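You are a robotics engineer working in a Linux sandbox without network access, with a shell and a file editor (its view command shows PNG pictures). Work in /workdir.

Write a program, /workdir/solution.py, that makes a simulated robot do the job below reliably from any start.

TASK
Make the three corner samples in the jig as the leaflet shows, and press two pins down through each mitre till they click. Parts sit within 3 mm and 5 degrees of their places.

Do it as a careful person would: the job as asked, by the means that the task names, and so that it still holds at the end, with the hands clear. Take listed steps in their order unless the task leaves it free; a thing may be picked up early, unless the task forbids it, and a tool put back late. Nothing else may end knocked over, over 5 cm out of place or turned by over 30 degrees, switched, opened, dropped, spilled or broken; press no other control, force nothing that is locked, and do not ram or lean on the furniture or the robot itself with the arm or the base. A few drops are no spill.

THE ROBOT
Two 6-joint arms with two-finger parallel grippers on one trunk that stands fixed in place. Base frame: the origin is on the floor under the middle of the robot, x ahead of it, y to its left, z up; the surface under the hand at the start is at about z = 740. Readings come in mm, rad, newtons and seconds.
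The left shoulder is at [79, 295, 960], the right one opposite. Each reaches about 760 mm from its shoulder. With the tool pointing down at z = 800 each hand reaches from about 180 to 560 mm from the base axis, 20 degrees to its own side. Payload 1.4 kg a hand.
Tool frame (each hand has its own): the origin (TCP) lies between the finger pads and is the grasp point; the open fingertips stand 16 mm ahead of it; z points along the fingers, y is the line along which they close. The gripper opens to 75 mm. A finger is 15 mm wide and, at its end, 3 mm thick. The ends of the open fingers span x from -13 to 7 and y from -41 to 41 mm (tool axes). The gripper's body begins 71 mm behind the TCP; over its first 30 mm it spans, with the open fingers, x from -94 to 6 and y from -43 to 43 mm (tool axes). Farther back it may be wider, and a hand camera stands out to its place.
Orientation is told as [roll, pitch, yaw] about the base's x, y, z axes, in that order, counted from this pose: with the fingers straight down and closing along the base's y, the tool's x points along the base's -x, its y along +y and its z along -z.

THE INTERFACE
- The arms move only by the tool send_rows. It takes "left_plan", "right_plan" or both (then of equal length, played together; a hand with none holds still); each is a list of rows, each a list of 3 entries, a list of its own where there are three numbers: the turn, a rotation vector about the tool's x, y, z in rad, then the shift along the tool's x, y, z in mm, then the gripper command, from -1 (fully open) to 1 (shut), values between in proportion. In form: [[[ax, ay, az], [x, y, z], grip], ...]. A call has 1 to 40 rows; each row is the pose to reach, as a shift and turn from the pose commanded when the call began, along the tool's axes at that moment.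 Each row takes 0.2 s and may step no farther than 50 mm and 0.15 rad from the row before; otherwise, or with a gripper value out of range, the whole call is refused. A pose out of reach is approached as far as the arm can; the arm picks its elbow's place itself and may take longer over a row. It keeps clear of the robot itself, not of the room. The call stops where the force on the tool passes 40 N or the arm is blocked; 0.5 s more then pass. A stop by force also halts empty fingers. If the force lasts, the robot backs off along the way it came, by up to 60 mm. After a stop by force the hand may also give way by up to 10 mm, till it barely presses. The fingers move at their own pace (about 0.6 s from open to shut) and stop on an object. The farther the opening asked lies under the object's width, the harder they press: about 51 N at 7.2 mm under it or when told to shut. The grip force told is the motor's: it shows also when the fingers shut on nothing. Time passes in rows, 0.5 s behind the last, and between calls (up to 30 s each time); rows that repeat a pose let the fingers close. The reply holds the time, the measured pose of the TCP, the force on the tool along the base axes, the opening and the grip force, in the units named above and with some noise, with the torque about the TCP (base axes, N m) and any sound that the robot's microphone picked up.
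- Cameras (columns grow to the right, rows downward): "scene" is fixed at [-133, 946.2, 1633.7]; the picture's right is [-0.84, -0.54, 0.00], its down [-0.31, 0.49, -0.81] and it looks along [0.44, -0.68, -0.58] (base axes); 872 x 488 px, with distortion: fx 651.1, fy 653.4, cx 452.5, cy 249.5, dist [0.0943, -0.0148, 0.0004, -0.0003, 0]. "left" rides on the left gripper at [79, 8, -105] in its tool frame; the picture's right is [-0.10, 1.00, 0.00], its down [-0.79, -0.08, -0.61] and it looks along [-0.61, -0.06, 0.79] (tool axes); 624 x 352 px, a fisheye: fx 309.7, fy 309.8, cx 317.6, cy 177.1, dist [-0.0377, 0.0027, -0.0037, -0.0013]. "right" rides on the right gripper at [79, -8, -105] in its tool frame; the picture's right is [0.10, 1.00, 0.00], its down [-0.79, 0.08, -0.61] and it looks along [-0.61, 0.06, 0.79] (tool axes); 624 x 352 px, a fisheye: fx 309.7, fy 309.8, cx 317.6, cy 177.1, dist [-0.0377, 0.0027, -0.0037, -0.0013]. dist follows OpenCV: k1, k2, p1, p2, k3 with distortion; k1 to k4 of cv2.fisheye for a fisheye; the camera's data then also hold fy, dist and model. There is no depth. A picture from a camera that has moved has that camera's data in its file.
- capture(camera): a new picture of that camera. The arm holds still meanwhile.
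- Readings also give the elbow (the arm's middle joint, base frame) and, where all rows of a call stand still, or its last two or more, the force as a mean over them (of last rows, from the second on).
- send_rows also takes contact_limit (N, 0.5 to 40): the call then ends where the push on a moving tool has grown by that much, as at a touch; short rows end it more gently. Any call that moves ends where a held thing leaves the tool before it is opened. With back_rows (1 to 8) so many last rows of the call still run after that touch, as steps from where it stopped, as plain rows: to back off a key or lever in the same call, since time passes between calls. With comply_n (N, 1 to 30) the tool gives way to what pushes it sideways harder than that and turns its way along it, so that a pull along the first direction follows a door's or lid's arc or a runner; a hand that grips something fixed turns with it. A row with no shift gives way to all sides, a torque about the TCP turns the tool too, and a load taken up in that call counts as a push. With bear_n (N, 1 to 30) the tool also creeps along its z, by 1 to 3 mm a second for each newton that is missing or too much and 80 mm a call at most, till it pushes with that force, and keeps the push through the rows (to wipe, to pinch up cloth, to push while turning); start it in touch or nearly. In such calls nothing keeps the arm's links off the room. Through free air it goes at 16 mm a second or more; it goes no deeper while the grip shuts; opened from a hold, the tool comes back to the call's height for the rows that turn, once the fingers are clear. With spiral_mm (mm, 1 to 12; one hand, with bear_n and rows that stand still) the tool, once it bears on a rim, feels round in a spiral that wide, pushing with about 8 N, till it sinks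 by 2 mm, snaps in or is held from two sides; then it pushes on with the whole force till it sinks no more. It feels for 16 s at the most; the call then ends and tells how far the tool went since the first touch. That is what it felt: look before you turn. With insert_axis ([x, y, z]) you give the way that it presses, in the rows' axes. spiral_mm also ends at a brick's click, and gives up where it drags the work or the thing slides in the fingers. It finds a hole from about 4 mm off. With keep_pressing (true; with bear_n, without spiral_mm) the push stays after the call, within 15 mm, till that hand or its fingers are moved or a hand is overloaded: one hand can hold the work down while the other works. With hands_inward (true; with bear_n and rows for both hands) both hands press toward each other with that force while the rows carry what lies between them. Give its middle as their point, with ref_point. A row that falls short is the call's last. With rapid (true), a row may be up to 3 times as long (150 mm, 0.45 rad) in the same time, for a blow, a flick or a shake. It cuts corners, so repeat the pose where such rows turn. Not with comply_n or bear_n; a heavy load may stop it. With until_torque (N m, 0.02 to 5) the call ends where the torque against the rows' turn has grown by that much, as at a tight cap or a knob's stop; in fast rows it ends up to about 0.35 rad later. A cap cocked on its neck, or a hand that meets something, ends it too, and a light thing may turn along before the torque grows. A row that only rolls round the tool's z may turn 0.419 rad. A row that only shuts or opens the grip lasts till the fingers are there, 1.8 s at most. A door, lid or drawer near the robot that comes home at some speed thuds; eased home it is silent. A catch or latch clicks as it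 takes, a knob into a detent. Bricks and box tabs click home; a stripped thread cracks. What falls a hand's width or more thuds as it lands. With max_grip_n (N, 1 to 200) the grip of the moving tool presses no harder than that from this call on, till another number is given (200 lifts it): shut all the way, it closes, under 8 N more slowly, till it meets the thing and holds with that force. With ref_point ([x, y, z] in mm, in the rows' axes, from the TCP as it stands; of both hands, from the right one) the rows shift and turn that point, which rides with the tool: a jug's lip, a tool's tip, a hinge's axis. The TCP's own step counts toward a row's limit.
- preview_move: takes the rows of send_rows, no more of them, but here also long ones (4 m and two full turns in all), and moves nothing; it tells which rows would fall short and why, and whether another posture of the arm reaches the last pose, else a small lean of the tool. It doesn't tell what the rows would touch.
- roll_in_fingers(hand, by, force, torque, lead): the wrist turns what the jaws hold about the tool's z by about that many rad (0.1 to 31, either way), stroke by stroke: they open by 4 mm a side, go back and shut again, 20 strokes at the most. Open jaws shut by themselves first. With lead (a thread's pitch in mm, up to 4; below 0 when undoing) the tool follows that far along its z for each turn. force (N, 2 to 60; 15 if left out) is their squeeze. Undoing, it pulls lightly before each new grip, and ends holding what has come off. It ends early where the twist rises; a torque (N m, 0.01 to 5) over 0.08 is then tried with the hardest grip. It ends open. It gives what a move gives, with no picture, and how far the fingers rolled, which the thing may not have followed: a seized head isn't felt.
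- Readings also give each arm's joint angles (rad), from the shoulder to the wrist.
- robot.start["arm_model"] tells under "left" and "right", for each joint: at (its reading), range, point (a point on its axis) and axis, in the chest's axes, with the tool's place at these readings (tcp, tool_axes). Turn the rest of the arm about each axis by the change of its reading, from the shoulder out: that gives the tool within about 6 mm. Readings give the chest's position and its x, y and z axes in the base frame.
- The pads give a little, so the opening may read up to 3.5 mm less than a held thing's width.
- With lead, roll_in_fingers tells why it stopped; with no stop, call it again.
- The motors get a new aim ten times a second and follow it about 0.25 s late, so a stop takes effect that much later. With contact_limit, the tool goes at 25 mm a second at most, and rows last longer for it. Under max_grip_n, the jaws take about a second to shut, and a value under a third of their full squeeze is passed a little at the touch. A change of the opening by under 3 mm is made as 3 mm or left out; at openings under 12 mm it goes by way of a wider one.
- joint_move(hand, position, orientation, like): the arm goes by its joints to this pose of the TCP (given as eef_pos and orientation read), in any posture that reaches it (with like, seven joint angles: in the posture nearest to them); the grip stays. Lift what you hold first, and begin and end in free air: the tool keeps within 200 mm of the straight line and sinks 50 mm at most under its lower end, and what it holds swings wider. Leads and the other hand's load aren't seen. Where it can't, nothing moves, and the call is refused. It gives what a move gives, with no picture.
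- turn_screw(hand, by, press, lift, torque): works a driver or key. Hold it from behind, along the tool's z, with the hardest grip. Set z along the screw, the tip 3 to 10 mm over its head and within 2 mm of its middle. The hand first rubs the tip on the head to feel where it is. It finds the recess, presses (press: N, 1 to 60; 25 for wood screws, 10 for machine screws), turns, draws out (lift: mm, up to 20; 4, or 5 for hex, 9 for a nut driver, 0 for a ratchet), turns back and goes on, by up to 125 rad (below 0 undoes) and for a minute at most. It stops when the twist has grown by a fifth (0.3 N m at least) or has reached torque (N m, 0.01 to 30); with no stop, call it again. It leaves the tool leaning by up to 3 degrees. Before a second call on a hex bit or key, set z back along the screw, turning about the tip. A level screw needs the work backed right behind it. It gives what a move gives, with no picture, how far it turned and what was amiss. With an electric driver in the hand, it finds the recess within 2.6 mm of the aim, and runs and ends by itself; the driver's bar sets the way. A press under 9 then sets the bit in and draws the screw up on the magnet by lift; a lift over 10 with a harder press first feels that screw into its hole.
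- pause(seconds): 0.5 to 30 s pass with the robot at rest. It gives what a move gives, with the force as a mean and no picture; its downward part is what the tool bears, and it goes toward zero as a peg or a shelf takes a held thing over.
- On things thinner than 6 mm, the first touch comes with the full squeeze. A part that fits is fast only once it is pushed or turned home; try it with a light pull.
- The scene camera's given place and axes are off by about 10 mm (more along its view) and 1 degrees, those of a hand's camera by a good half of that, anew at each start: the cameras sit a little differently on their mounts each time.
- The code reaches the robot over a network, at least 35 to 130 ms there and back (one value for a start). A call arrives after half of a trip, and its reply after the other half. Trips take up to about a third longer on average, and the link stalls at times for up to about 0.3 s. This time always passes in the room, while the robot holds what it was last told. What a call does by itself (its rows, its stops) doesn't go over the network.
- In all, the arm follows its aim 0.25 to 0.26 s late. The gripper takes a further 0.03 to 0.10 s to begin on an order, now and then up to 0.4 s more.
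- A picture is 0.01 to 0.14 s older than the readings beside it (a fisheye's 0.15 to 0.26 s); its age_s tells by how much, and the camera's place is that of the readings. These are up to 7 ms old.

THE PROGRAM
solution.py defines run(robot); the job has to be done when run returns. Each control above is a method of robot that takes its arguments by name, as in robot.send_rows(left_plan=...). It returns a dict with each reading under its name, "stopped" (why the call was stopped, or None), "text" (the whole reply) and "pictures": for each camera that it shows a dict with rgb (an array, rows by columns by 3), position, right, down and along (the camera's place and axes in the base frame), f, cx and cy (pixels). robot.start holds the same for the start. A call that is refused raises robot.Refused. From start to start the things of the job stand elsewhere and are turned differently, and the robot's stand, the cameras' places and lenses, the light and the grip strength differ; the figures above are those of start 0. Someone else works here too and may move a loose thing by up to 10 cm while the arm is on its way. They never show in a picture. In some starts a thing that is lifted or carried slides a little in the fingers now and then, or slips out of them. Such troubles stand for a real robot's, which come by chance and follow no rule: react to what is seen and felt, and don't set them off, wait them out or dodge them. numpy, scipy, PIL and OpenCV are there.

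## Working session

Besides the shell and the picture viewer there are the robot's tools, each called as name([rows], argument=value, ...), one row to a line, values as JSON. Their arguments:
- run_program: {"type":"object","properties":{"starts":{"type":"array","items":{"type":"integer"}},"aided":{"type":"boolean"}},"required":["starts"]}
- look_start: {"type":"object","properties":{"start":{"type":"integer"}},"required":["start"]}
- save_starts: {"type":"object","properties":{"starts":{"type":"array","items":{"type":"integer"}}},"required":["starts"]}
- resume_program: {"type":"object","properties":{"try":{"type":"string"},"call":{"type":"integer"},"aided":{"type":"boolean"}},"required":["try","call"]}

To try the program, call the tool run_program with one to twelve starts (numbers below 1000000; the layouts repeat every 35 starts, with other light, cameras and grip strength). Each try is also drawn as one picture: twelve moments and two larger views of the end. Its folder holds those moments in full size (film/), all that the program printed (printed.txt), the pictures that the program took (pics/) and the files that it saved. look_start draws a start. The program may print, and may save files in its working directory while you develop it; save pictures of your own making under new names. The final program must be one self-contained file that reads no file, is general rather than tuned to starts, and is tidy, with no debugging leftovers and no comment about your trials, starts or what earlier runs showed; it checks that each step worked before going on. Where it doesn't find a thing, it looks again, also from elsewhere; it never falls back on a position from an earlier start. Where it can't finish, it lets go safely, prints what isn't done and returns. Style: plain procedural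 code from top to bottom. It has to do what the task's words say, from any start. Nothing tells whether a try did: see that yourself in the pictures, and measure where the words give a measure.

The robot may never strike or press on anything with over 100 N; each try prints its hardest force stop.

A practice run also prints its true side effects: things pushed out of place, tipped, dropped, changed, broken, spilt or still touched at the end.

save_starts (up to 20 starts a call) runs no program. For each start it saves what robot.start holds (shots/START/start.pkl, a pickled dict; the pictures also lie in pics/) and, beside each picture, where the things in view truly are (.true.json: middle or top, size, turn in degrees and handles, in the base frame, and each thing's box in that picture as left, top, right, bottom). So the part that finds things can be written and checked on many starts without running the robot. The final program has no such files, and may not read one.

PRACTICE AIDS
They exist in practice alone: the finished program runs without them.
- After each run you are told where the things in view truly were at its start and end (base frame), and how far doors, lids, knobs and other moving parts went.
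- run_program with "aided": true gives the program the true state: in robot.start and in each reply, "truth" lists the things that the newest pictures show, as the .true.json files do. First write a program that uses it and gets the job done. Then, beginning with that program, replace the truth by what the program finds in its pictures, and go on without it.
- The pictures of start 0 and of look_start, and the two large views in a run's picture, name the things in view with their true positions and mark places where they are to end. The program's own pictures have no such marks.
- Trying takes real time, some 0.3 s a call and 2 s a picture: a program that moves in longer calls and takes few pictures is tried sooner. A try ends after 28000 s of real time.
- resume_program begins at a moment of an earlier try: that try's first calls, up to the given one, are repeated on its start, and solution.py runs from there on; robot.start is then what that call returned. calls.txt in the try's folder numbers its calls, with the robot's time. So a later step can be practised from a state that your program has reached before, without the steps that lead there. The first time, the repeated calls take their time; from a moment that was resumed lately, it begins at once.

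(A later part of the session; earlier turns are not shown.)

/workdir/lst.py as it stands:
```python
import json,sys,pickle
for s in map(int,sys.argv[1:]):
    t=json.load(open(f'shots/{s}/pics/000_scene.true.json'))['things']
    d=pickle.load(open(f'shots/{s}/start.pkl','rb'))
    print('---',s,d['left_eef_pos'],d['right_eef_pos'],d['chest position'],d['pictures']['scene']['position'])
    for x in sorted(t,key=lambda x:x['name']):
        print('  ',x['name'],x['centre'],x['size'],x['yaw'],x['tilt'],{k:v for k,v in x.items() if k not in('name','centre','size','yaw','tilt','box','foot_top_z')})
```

```bash
cd /workdir; python3 lst.py $(seq 20 34) | grep -v keepsake | grep -v "peg holder"; mkdir -p v; cat > up.py <<'E'
import sys,cv2
# up.py in out scale [x0 y0 x1 y1] [rot]
a=sys.argv
im=cv2.imread(a[1]); s=float(a[3])
if len(a)>=8:
    x0,y0,x1,y1=map(int,a[4:8]); im=im[y0:y1,x0:x1]
if a[-1]=='rot': im=im[::-1,::-1]
cv2.imwrite(a[2],cv2.resize(im,None,fx=s,fy=s,interpolation=cv2.INTER_CUBIC))
E
python3 up.py shots/0/pics/000_scene.png v/a.png 4 200 90 560 400; python3 up.py shots/1/pics/000_scene.png v/b.png 4 380 80 740 430
```

```text
--- 20 [306.0, 133.6, 995.0] [315.4, -110.8, 994.8] [-0.1, 0.1, 959.9] [ 229.6 -826.3 1392.7]
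   corner sample job board [530.0, -32.0, 757.0] [860.0, 330.0, 34.0] -90.0 0 {}
   lying sample leg [487.0, -438.0, 764.0] [100.0, 18.0, 30.0] -14.0 0 {}
   lying sample leg [398.0, -195.0, 764.0] [100.0, 18.0, 30.0] 88.0 0 {}
   lying sample leg [664.0, -382.0, 764.0] [100.0, 18.0, 30.0] 119.0 0 {}
   pinning jig [590.0, -32.0, 798.0] [390.0, 90.0, 99.0] -90.0 0 {}
   upright sample leg [672.0, 287.0, 799.0] [30.0, 18.0, 100.0] 30.0 0 {}
   upright sample leg [580.0, 260.0, 799.0] [30.0, 18.0, 100.0] -153.0 0 {}
   upright sample leg [525.0, 199.0, 799.0] [30.0, 18.0, 100.0] 160.0 0 {}
--- 21 [259.0, 96.1, 1019.9] [281.3, -184.4, 1032.3] [-0.1, 0.0, 960.0] [ 149.2  707.9 1476.1]
   corner sample job board [480.0, -132.0, 757.0] [860.0, 330.0, 34.0] -90.0 0 {}
   lying sample leg [684.0, -460.0, 749.0] [100.0, 18.0, 30.0] 115.0 90 {}
   lying sample leg [413.0, -300.0, 764.0] [100.0, 18.0, 30.0] -40.0 0 {}
   lying sample leg [343.0, -514.0, 764.0] [100.0, 18.0, 30.0] 154.0 0 {}
   pinning jig [540.0, -132.0, 798.0] [390.0, 90.0, 99.0] -90.0 0 {}
   upright sample leg [571.0, 355.0, 758.0] [30.0, 18.0, 100.0] -6.0 80 {}
   upright sample leg [404.0, 70.0, 799.0] [30.0, 18.0, 100.0] 8.0 0 {}
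   upright sample leg [468.0, 165.0, 799.0] [30.0, 18.0, 100.0] 17.0 0 {}
--- 22 [262.7, 71.5, 995.2] [294.6, -155.3, 994.5] [-0.1, 0.0, 959.9] [  36.8  972.  1512.1]
   corner sample job board [480.0, -82.0, 757.0] [860.0, 330.0, 34.0] -90.0 0 {}
   lying sample leg [423.0, -277.0, 764.0] [100.0, 18.0, 30.0] 138.0 0 {}
   lying sample leg [340.0, -256.0, 758.0] [100.0, 18.0, 30.0] -85.0 90 {}
   lying sample leg [367.0, -132.0, 764.0] [100.0, 18.0, 30.0] -62.0 0 {}
   pinning jig [540.0, -82.0, 798.0] [390.0, 90.0, 99.0] -90.0 0 {}
   upright sample leg [436.0, 274.0, 799.0] [30.0, 18.0, 100.0] -112.0 0 {}
   upright sample leg [449.0, 90.0, 799.0] [30.0, 18.0, 100.0] -4.0 0 {}
   upright sample leg [541.0, 208.0, 799.0] [30.0, 18.0, 100.0] 75.0 0 {}
--- 23 [274.5, 24.5, 995.3] [324.7, -273.2, 994.7] [-0.1, 0.1, 960.1] [-100.5   54.7 2132.2]
   corner sample job board [380.0, -132.0, 757.0] [860.0, 330.0, 34.0] -90.0 0 {}
   leaflet [707.0, -182.0, 873.0] [420.0, 193.0, 265.0] -101.0 0 {}
   lying sample leg [505.0, -513.0, 764.0] [100.0, 18.0, 30.0] 83.0 0 {}
   lying sample leg [254.0, -320.0, 764.0] [100.0, 18.0, 30.0] -90.0 0 {}
   lying sample leg [340.0, -523.0, 764.0] [100.0, 18.0, 30.0] -179.0 0 {}
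   pinning jig [440.0, -132.0, 798.0] [390.0, 90.0, 99.0] -90.0 0 {}
   upright sample leg [307.0, 207.0, 799.0] [30.0, 18.0, 100.0] -158.0 0 {}
   upright sample leg [518.0, 245.0, 799.0] [30.0, 18.0, 100.0] -72.0 0 {}
   upright sample leg [194.0, 127.0, 790.0] [30.0, 18.0, 100.0] -171.0 0 {}
--- 24 [302.9, 139.8, 994.4] [298.8, -147.2, 994.1] [-0.1, 0.1, 959.8] [  194.6 -1201.6  1232.5]
   corner sample job board [430.0, -32.0, 757.0] [860.0, 330.0, 34.0] -90.0 0 {}
   lying sample leg [501.0, -286.0, 764.0] [100.0, 18.0, 30.0] -124.0 0 {}
   lying sample leg [287.0, -192.0, 764.0] [100.0, 18.0, 30.0] -158.0 0 {}
   lying sample leg [269.0, -299.0, 764.0] [100.0, 18.0, 30.0] -61.0 0 {}
   pinning jig [490.0, -32.0, 798.0] [390.0, 90.0, 99.0] -90.0 0 {}
   upright sample leg [563.0, 279.0, 799.0] [30.0, 18.0, 100.0] 113.0 0 {}
   upright sample leg [446.0, 231.0, 799.0] [30.0, 18.0, 100.0] -159.0 0 {}
   upright sample leg [342.0, 382.0, 799.0] [30.0, 18.0, 100.0] -47.0 0 {}
--- 25 [304.6, 142.4, 994.2] [263.3, -79.9, 1028.2] [0.0, -0.1, 960.2] [  36.5 1085.4 1574.4]
   corner sample job board [380.0, 18.0, 757.0] [860.0, 330.0, 34.0] -90.0 0 {}
   lying sample leg [518.0, -364.0, 764.0] [100.0, 18.0, 30.0] 73.0 0 {}
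   lying sample leg [240.0, -367.0, 764.0] [100.0, 18.0, 30.0] -17.0 0 {}
   lying sample leg [285.0, -261.0, 764.0] [100.0, 18.0, 30.0] 177.0 0 {}
   pinning jig [440.0, 18.0, 798.0] [390.0, 90.0, 99.0] -90.0 0 {}
   upright sample leg [600.0, 357.0, 749.0] [30.0, 18.0, 100.0] -38.0 90 {}
   upright sample leg [524.0, 172.0, 799.0] [30.0, 18.0, 100.0] -12.0 0 {}
   upright sample leg [239.0, 18.0, 799.0] [30.0, 18.0, 100.0] 178.0 0 {}
--- 26 [259.4, 88.2, 993.9] [294.9, -155.1, 994.4] [0.0, -0.0, 960.0] [  73.   702.8 1442.4]
   corner sample job board [430.0, 18.0, 757.0] [860.0, 330.0, 34.0] -90.0 0 {}
   lying sample leg [580.0, -316.0, 764.0] [100.0, 18.0, 30.0] 161.0 0 {}
   lying sample leg [465.0, -371.0, 764.0] [100.0, 18.0, 30.0] -102.0 0 {}
   lying sample leg [237.0, -198.0, 749.0] [100.0, 18.0, 30.0] 74.0 90 {}
   pinning jig [490.0, 18.0, 798.0] [390.0, 90.0, 99.0] -90.0 0 {}
   upright sample leg [409.0, 140.0, 799.0] [30.0, 18.0, 100.0] 124.0 0 {}
   upright sample leg [296.0, 209.0, 799.0] [30.0, 18.0, 100.0] -120.0 0 {}
   upright sample leg [517.0, 442.0, 799.0] [30.0, 18.0, 100.0] 162.0 0 {}
--- 27 [307.7, 128.0, 995.3] [312.5, -119.4, 994.4] [-0.0, -0.0, 960.1] [  73.4 -788.4 1433.5]
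   corner sample job board [430.0, -32.0, 757.0] [860.0, 330.0, 34.0] -90.0 0 {}
   lying sample leg [477.0, -439.0, 764.0] [100.0, 18.0, 30.0] 177.0 0 {}
   lying sample leg [270.0, -396.0, 764.0] [100.0, 18.0, 30.0] 41.0 0 {}
   lying sample leg [624.0, -348.0, 755.0] [100.0, 18.0, 30.0] 161.0 92 {}
   pinning jig [490.0, -32.0, 798.0] [390.0, 90.0, 99.0] -90.0 0 {}
   upright sample leg [513.0, 372.0, 799.0] [30.0, 18.0, 100.0] -171.0 0 {}
   upright sample leg [524.0, 218.0, 799.0] [30.0, 18.0, 100.0] 119.0 0 {}
   upright sample leg [332.0, 179.0, 799.0] [30.0, 18.0, 100.0] 108.0 0 {}
--- 28 [306.7, 128.2, 995.7] [261.6, -83.9, 994.4] [-0.0, -0.2, 960.1] [  86.4 -881.6 1749.5]
   corner sample job board [380.0, 18.0, 757.0] [860.0, 330.0, 34.0] -90.0 0 {}
   leaflet [697.0, 119.0, 873.0] [420.0, 193.0, 265.0] -79.0 0 {}
   lying sample leg [319.0, -151.0, 764.0] [100.0, 18.0, 30.0] 36.0 0 {}
   lying sample leg [226.0, -232.0, 764.0] [100.0, 18.0, 30.0] -26.0 0 {}
   lying sample leg [252.0, -37.0, 764.0] [100.0, 18.0, 30.0] 108.0 0 {}
   pinning jig [440.0, 18.0, 798.0] [390.0, 90.0, 99.0] -90.0 0 {}
   upright sample leg [475.0, 246.0, 799.0] [30.0, 18.0, 100.0] -59.0 0 {}
   upright sample leg [256.0, 178.0, 799.0] [30.0, 18.0, 100.0] 93.0 0 {}
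   upright sample leg [539.0, 387.0, 799.0] [30.0, 18.0, 100.0] 62.0 0 {}
--- 29 [333.5, 215.8, 994.8] [265.2, -79.1, 994.6] [-0.1, 0.1, 959.9] [ 153.7 -976.5 1583.3]
   corner sample job board [530.0, 68.0, 757.0] [860.0, 330.0, 34.0] -90.0 0 {}
   lying sample leg [530.0, -343.0, 764.0] [100.0, 18.0, 30.0] 27.0 0 {}
   lying sample leg [682.0, -261.0, 764.0] [100.0, 18.0, 30.0] -38.0 0 {}
   lying sample leg [468.0, -166.0, 764.0] [100.0, 18.0, 30.0] 2.0 0 {}
   pinning jig [590.0, 68.0, 798.0] [390.0, 90.0, 99.0] -90.0 0 {}
   upright sample leg [667.0, 468.0, 799.0] [30.0, 18.0, 100.0] 11.0 0 {}
   upright sample leg [469.0, 213.0, 799.0] [30.0, 18.0, 100.0] -138.0 0 {}
   upright sample leg [396.0, 83.0, 799.0] [30.0, 18.0, 100.0] -105.0 0 {}
--- 30 [272.1, 40.7, 994.8] [311.9, -241.1, 994.1] [0.1, 0.0, 959.9] [  39.5 -982.  1722.2]
   corner sample job board [430.0, -132.0, 757.0] [860.0, 330.0, 34.0] -90.0 0 {}
   leaflet [717.0, -182.0, 873.0] [420.0, 193.0, 265.0] -88.0 0 {}
   lying sample leg [376.0, -420.0, 764.0] [100.0, 18.0, 30.0] -93.0 0 {}
   lying sample leg [278.0, -318.0, 764.0] [100.0, 18.0, 30.0] 6.0 0 {}
   lying sample leg [303.0, -433.0, 764.0] [100.0, 18.0, 30.0] -120.0 0 {}
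   pinning jig [490.0, -132.0, 798.0] [390.0, 90.0, 99.0] -90.0 0 {}
   upright sample leg [346.0, 56.0, 799.0] [30.0, 18.0, 100.0] 43.0 0 {}
   upright sample leg [462.0, 133.0, 799.0] [30.0, 18.0, 100.0] -31.0 0 {}
   upright sample leg [412.0, 140.0, 799.0] [30.0, 18.0, 100.0] 96.0 0 {}
--- 31 [286.9, 420.9, 992.0] [289.8, -165.4, 1017.2] [0.0, -0.1, 959.9] [ -87.  -884.6 1815.9]
   corner sample job board [530.0, -82.0, 757.0] [860.0, 330.0, 34.0] -90.0 0 {}
   lying sample leg [643.0, -482.0, 764.0] [100.0, 18.0, 30.0] -17.0 0 {}
   lying sample leg [403.0, -334.0, 764.0] [100.0, 18.0, 30.0] 36.0 0 {}
   lying sample leg [577.0, -421.0, 758.0] [100.0, 18.0, 30.0] -90.0 90 {}
   pinning jig [590.0, -82.0, 798.0] [390.0, 90.0, 99.0] -90.0 0 {}
   upright sample leg [379.0, 46.0, 799.0] [30.0, 18.0, 100.0] -88.0 0 {}
   upright sample leg [752.0, 210.0, 749.0] [30.0, 18.0, 100.0] 42.0 90 {}
   upright sample leg [409.0, 420.0, 754.0] [30.0, 18.0, 100.0] -19.0 87 {}
--- 32 [306.6, 138.2, 994.1] [316.4, -113.5, 994.7] [-0.1, 0.0, 960.0] [ -85.6  246.8 2165.3]
   corner sample job board [380.0, 18.0, 757.0] [860.0, 330.0, 34.0] -90.0 0 {}
   leaflet [702.0, 16.0, 873.0] [420.0, 193.0, 265.0] -97.0 0 {}
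   lying sample leg [338.0, -343.0, 764.0] [100.0, 18.0, 30.0] 79.0 0 {}
   lying sample leg [408.0, -352.0, 764.0] [100.0, 18.0, 30.0] 77.0 0 {}
   lying sample leg [226.0, -343.0, 764.0] [100.0, 18.0, 30.0] -94.0 0 {}
   pinning jig [440.0, 18.0, 798.0] [390.0, 90.0, 99.0] -90.0 0 {}
   upright sample leg [251.0, 400.0, 799.0] [30.0, 18.0, 100.0] 13.0 0 {}
   upright sample leg [492.0, 439.0, 799.0] [30.0, 18.0, 100.0] 144.0 0 {}
   upright sample leg [472.0, 278.0, 799.0] [30.0, 18.0, 100.0] 110.0 0 {}
--- 33 [304.3, 136.6, 994.4] [264.7, -456.9, 990.7] [-0.0, -0.0, 960.1] [ 395.2  606.  1472.2]
   corner sample job board [480.0, -32.0, 757.0] [860.0, 330.0, 34.0] -90.0 0 {}
   lying sample leg [328.0, -400.0, 764.0] [100.0, 18.0, 30.0] 158.0 0 {}
   lying sample leg [353.0, -154.0, 764.0] [100.0, 18.0, 30.0] 142.0 0 {}
   lying sample leg [637.0, -323.0, 764.0] [100.0, 18.0, 30.0] -125.0 0 {}
   pinning jig [540.0, -32.0, 798.0] [390.0, 90.0, 99.0] -90.0 0 {}
   upright sample leg [489.0, 226.0, 799.0] [30.0, 18.0, 100.0] 162.0 0 {}
   upright sample leg [350.0, 289.0, 799.0] [30.0, 18.0, 100.0] -107.0 0 {}
   upright sample leg [441.0, 175.0, 799.0] [30.0, 18.0, 100.0] -19.0 0 {}
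--- 34 [313.1, 118.1, 995.5] [307.0, -136.2, 994.7] [0.2, 0.0, 959.8] [  239.8 -1085.7  1731.2]
   corner sample job board [530.0, -32.0, 757.0] [860.0, 330.0, 34.0] -90.0 0 {}
   lying sample leg [585.0, -427.0, 758.0] [100.0, 18.0, 30.0] -19.0 90 {}
   lying sample leg [399.0, -423.0, 764.0] [100.0, 18.0, 30.0] -29.0 0 {}
   lying sample leg [380.0, -239.0, 764.0] [100.0, 18.0, 30.0] -149.0 0 {}
   pinning jig [590.0, -32.0, 798.0] [390.0, 90.0, 99.0] -90.0 0 {}
   upright sample leg [662.0, 373.0, 799.0] [30.0, 18.0, 100.0] -155.0 0 {}
   upright sample leg [682.0, 153.0, 799.0] [30.0, 18.0, 100.0] 25.0 0 {}
   upright sample leg [602.0, 251.0, 799.0] [30.0, 18.0, 100.0] 132.0 0 {}
```

View /workdir/v/a.png

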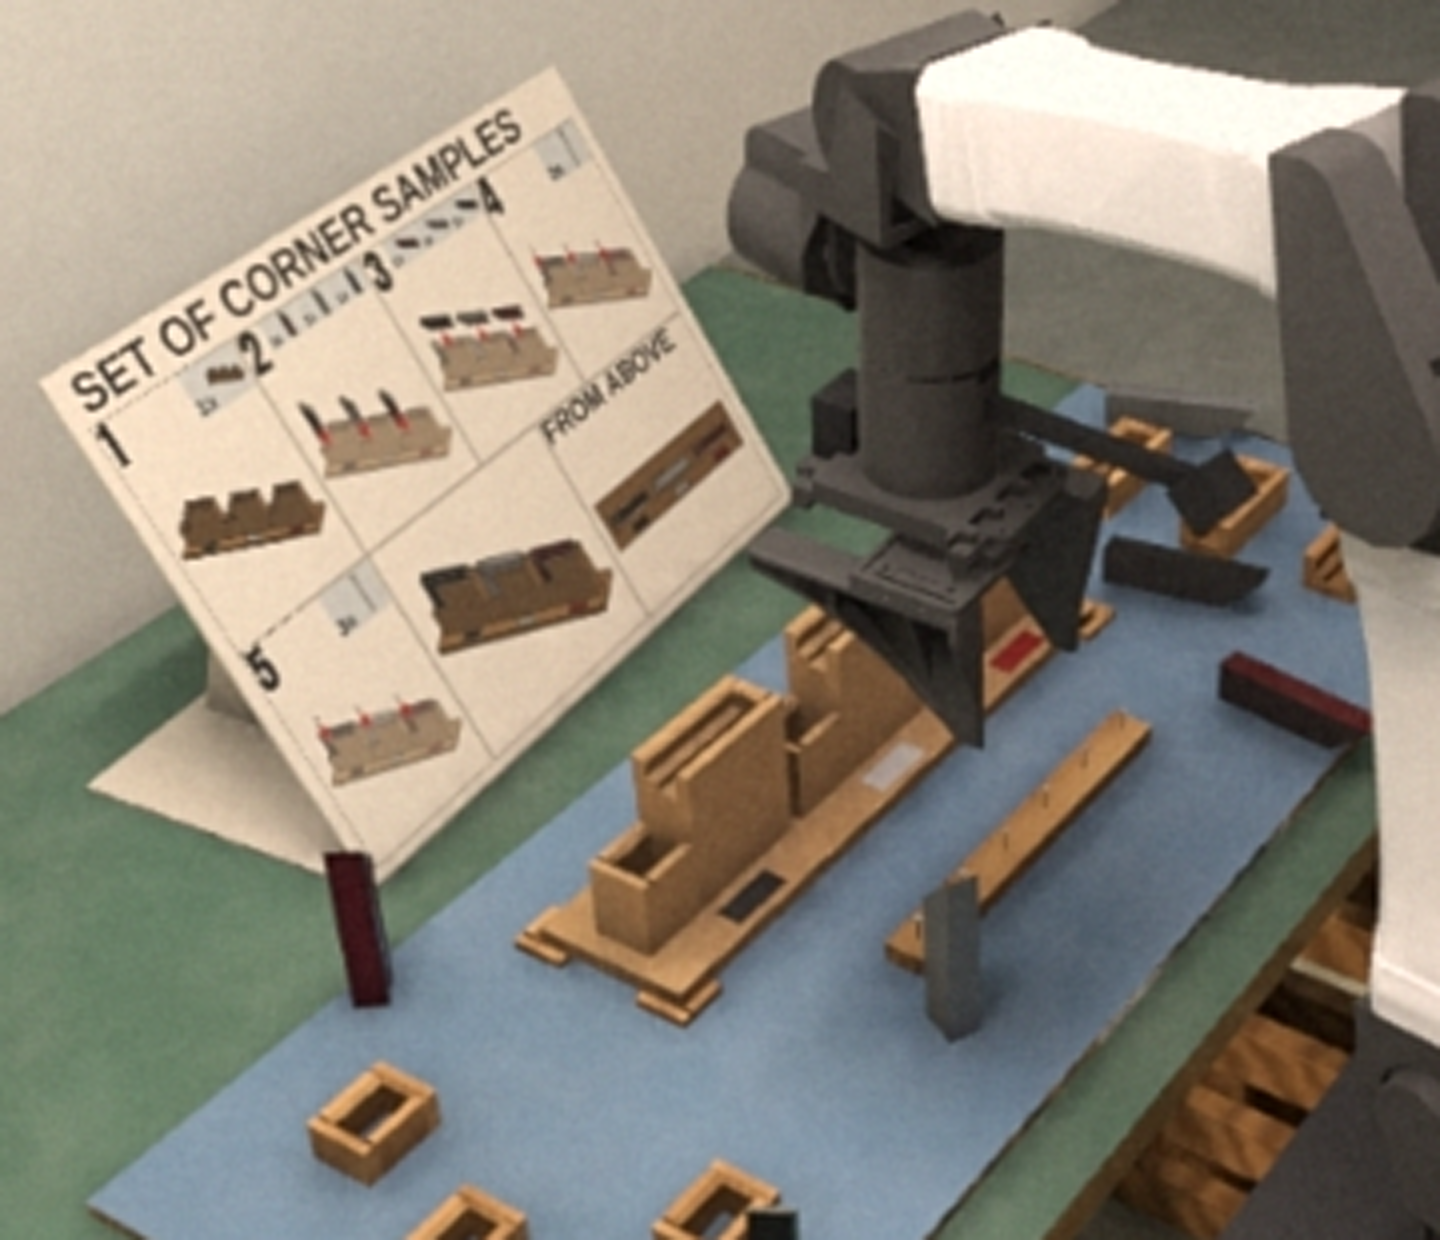

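View /workdir/v/b.png

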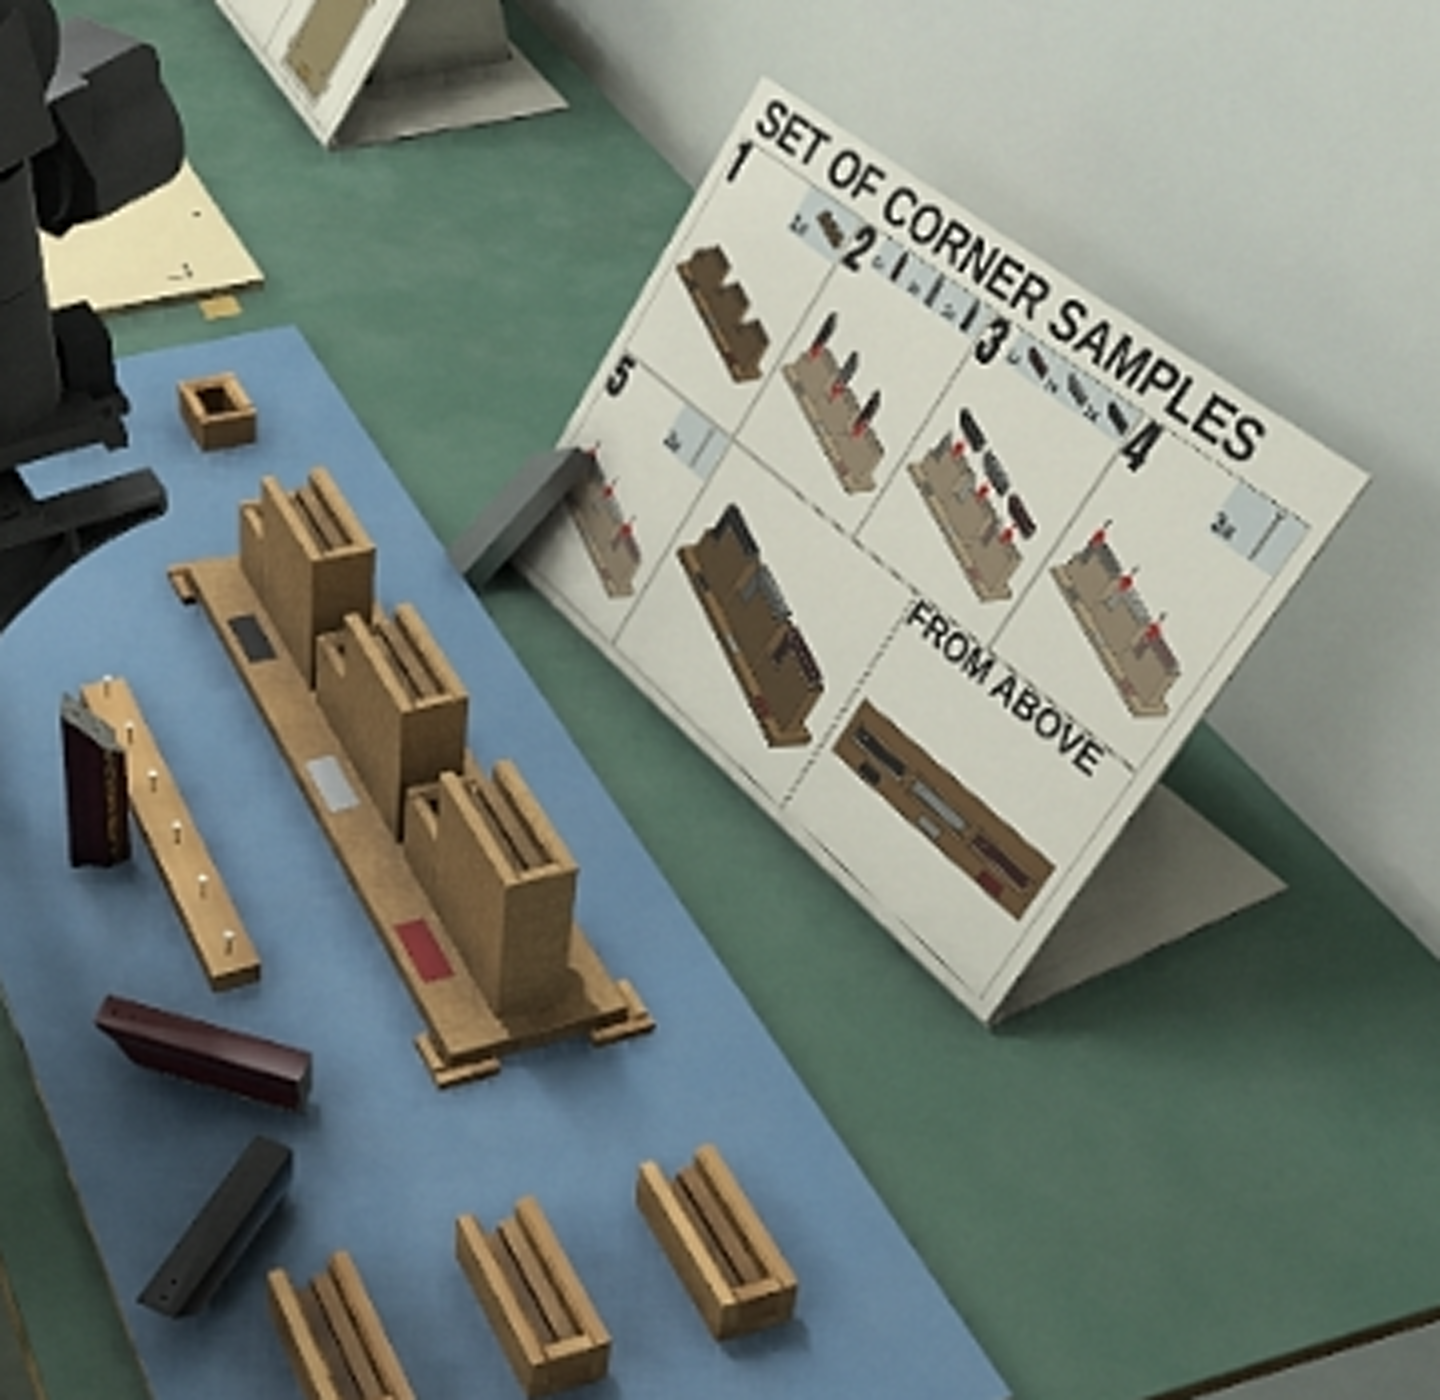

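```bash
cd /workdir; cat > mont.py <<'E'
import sys,cv2,numpy as np
out=sys.argv[1]; cols=int(sys.argv[2]); sc=float(sys.argv[3])
ims=[]
for f in sys.argv[4:]:
    im=cv2.imread(f); im=cv2.resize(im,None,fx=sc,fy=sc,interpolation=cv2.INTER_CUBIC if sc>1 else cv2.INTER_AREA)
    cv2.putText(im,f[-40:],(3,14),0,0.45,(0,255,255),1); ims.append(im)
h=max(i.shape[0] for i in ims); w=max(i.shape[1] for i in ims)
rows=(len(ims)+cols-1)//cols
M=np.zeros((rows*h,cols*w,3),np.uint8)
for k,i in enumerate(ims): M[k//cols*h:k//cols*h+i.shape[0],k%cols*w:k%cols*w+i.shape[1]]=i
cv2.imwrite(out,M)
E
python3 mont.py v/a.png 2 1 shots/{2,3,4,5,7,9}/pics/000_scene.png;  python3 mont.py v/b.png 2 1 shots/{12,13,15,21,24,31}/pics/000_scene.png
```

```text
(no output)
```

View /workdir/v/a.png

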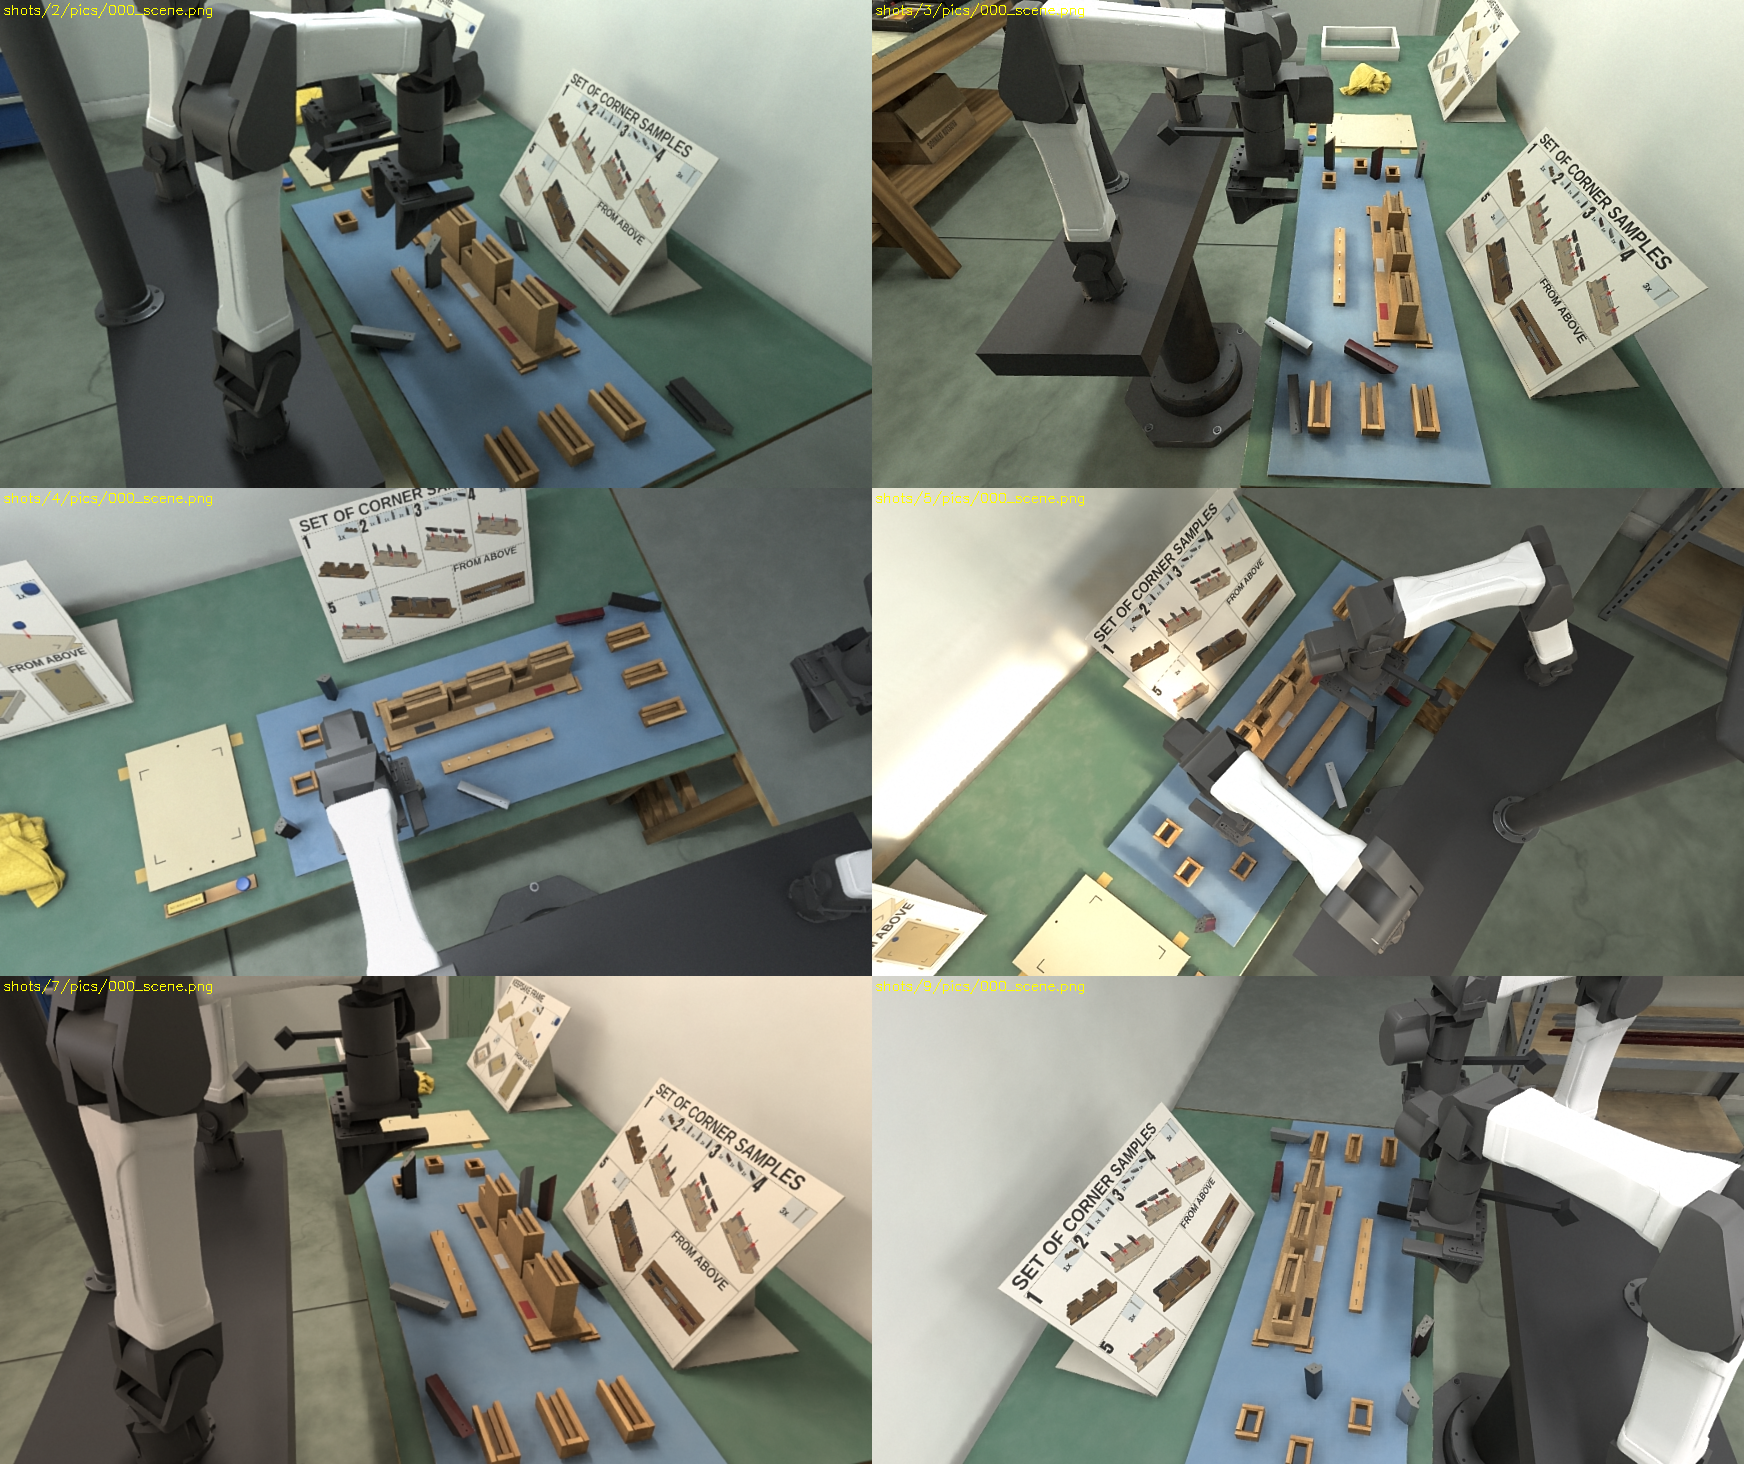

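View /workdir/v/b.png

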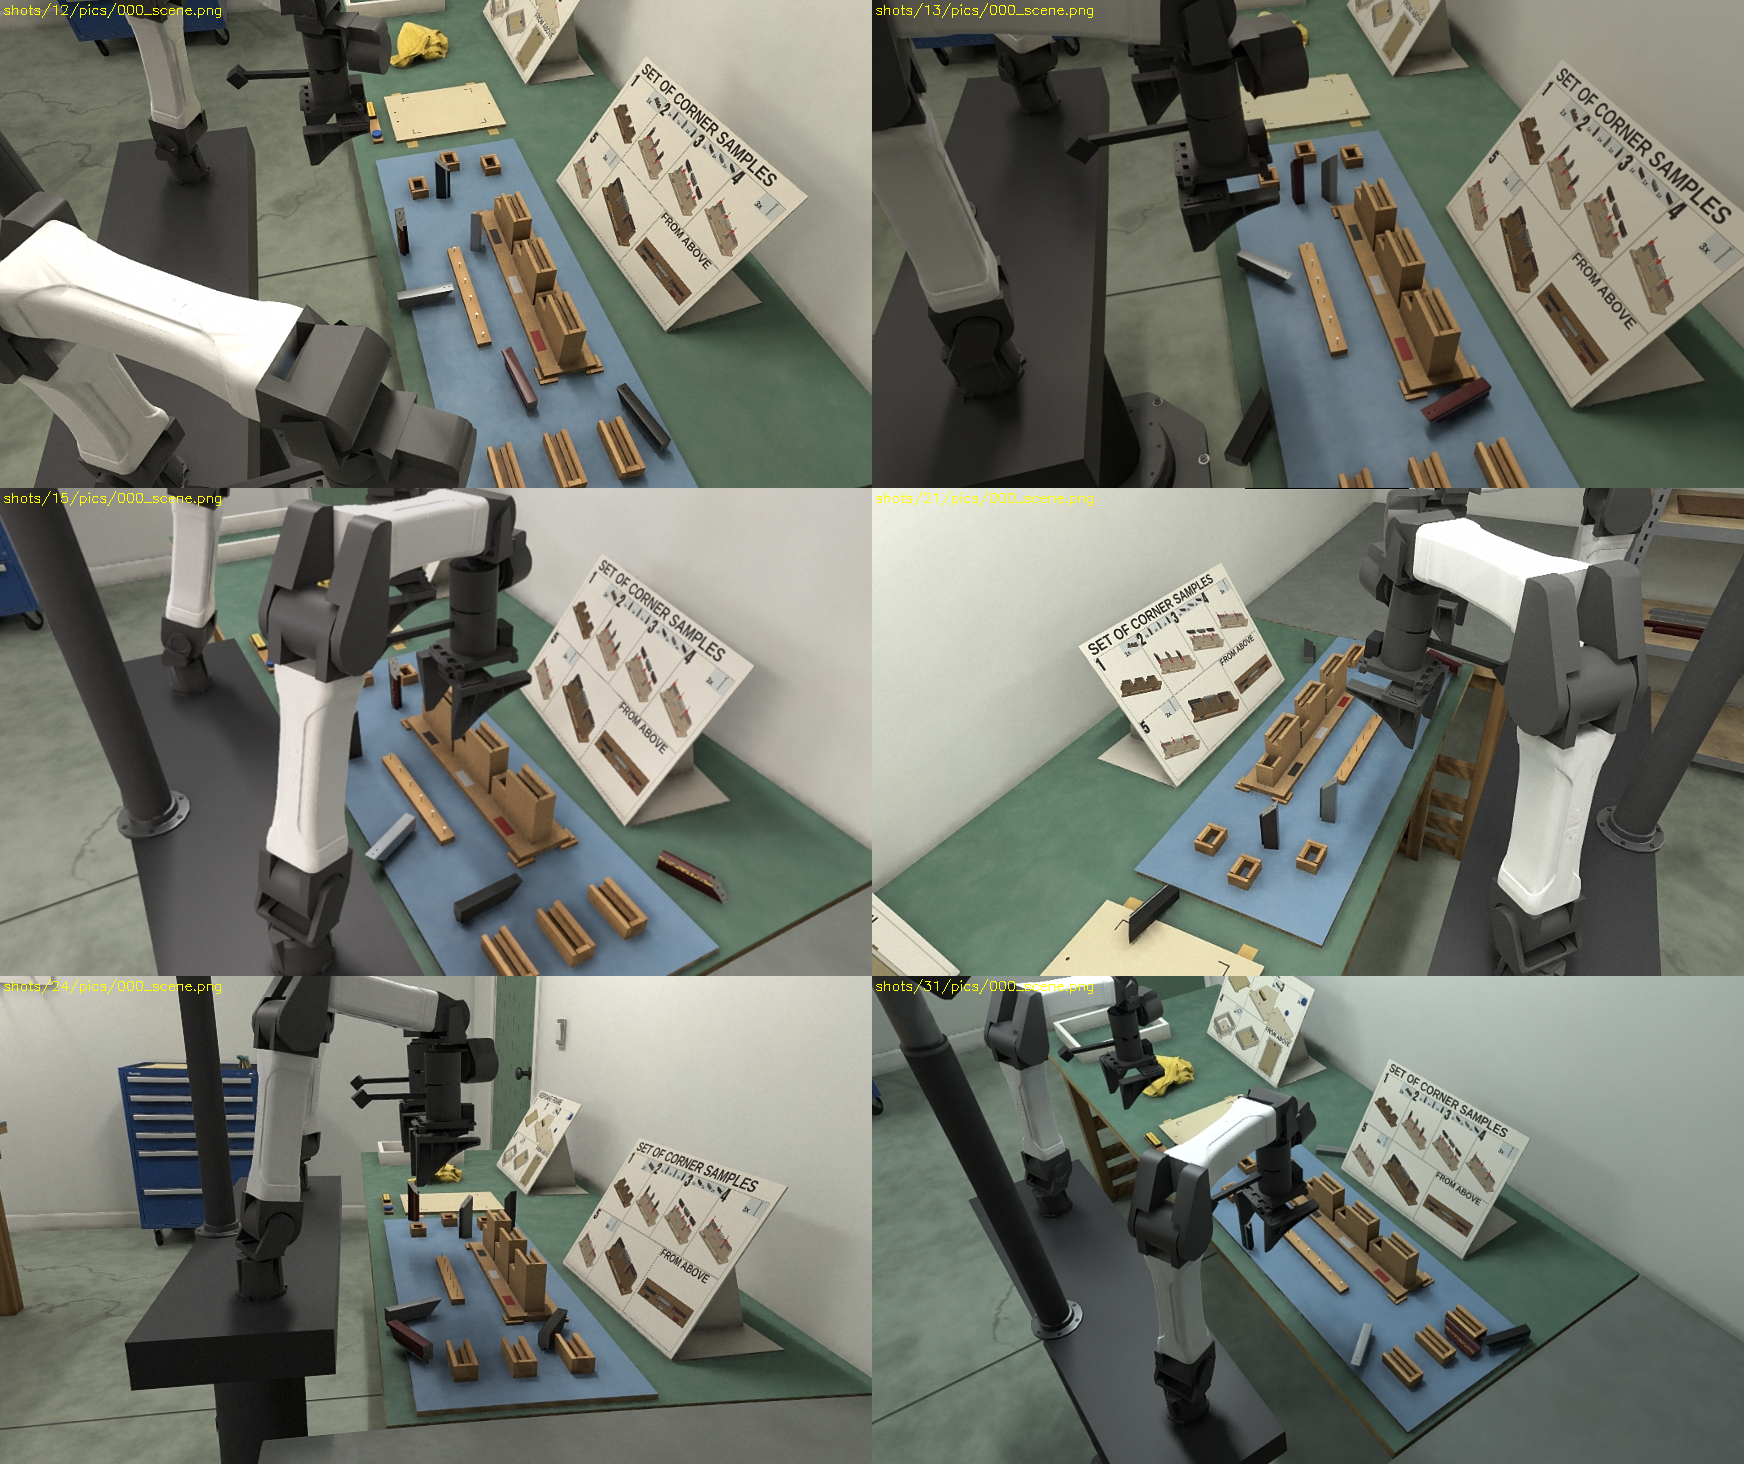

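save_starts(starts=[35,36,37,38,43,50,56,66,70,71,72,1001,1002,5000])

```text
shots/35: start.pkl, pics/000_scene.true.json, pics/000_right.true.json, pics/000_left.true.json
shots/36: start.pkl, pics/000_scene.true.json, pics/000_right.true.json, pics/000_left.true.json
shots/37: start.pkl, pics/000_scene.true.json, pics/000_right.true.json, pics/000_left.true.json
shots/38: start.pkl, pics/000_scene.true.json, pics/000_right.true.json, pics/000_left.true.json
shots/43: start.pkl, pics/000_scene.true.json, pics/000_right.true.json, pics/000_left.true.json
shots/50: start.pkl, pics/000_scene.true.json, pics/000_right.true.json, pics/000_left.true.json
shots/56: start.pkl, pics/000_scene.true.json, pics/000_right.true.json, pics/000_left.true.json
shots/66: start.pkl, pics/000_scene.true.json, pics/000_right.true.json, pics/000_left.true.json
shots/70: start.pkl, pics/000_scene.true.json, pics/000_right.true.json, pics/000_left.true.json
shots/71: start.pkl, pics/000_scene.true.json, pics/000_right.true.json, pics/000_left.true.json
shots/72: start.pkl, pics/000_scene.true.json, pics/000_right.true.json, pics/000_left.true.json
shots/1001: start.pkl, pics/000_scene.true.json, pics/000_right.true.json, pics/000_left.true.json
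shots/1002: start.pkl, pics/000_scene.true.json, pics/000_right.true.json, pics/000_left.true.json
shots/5000: start.pkl, pics/000_scene.true.json, pics/000_right.true.json, pics/000_left.true.json
```

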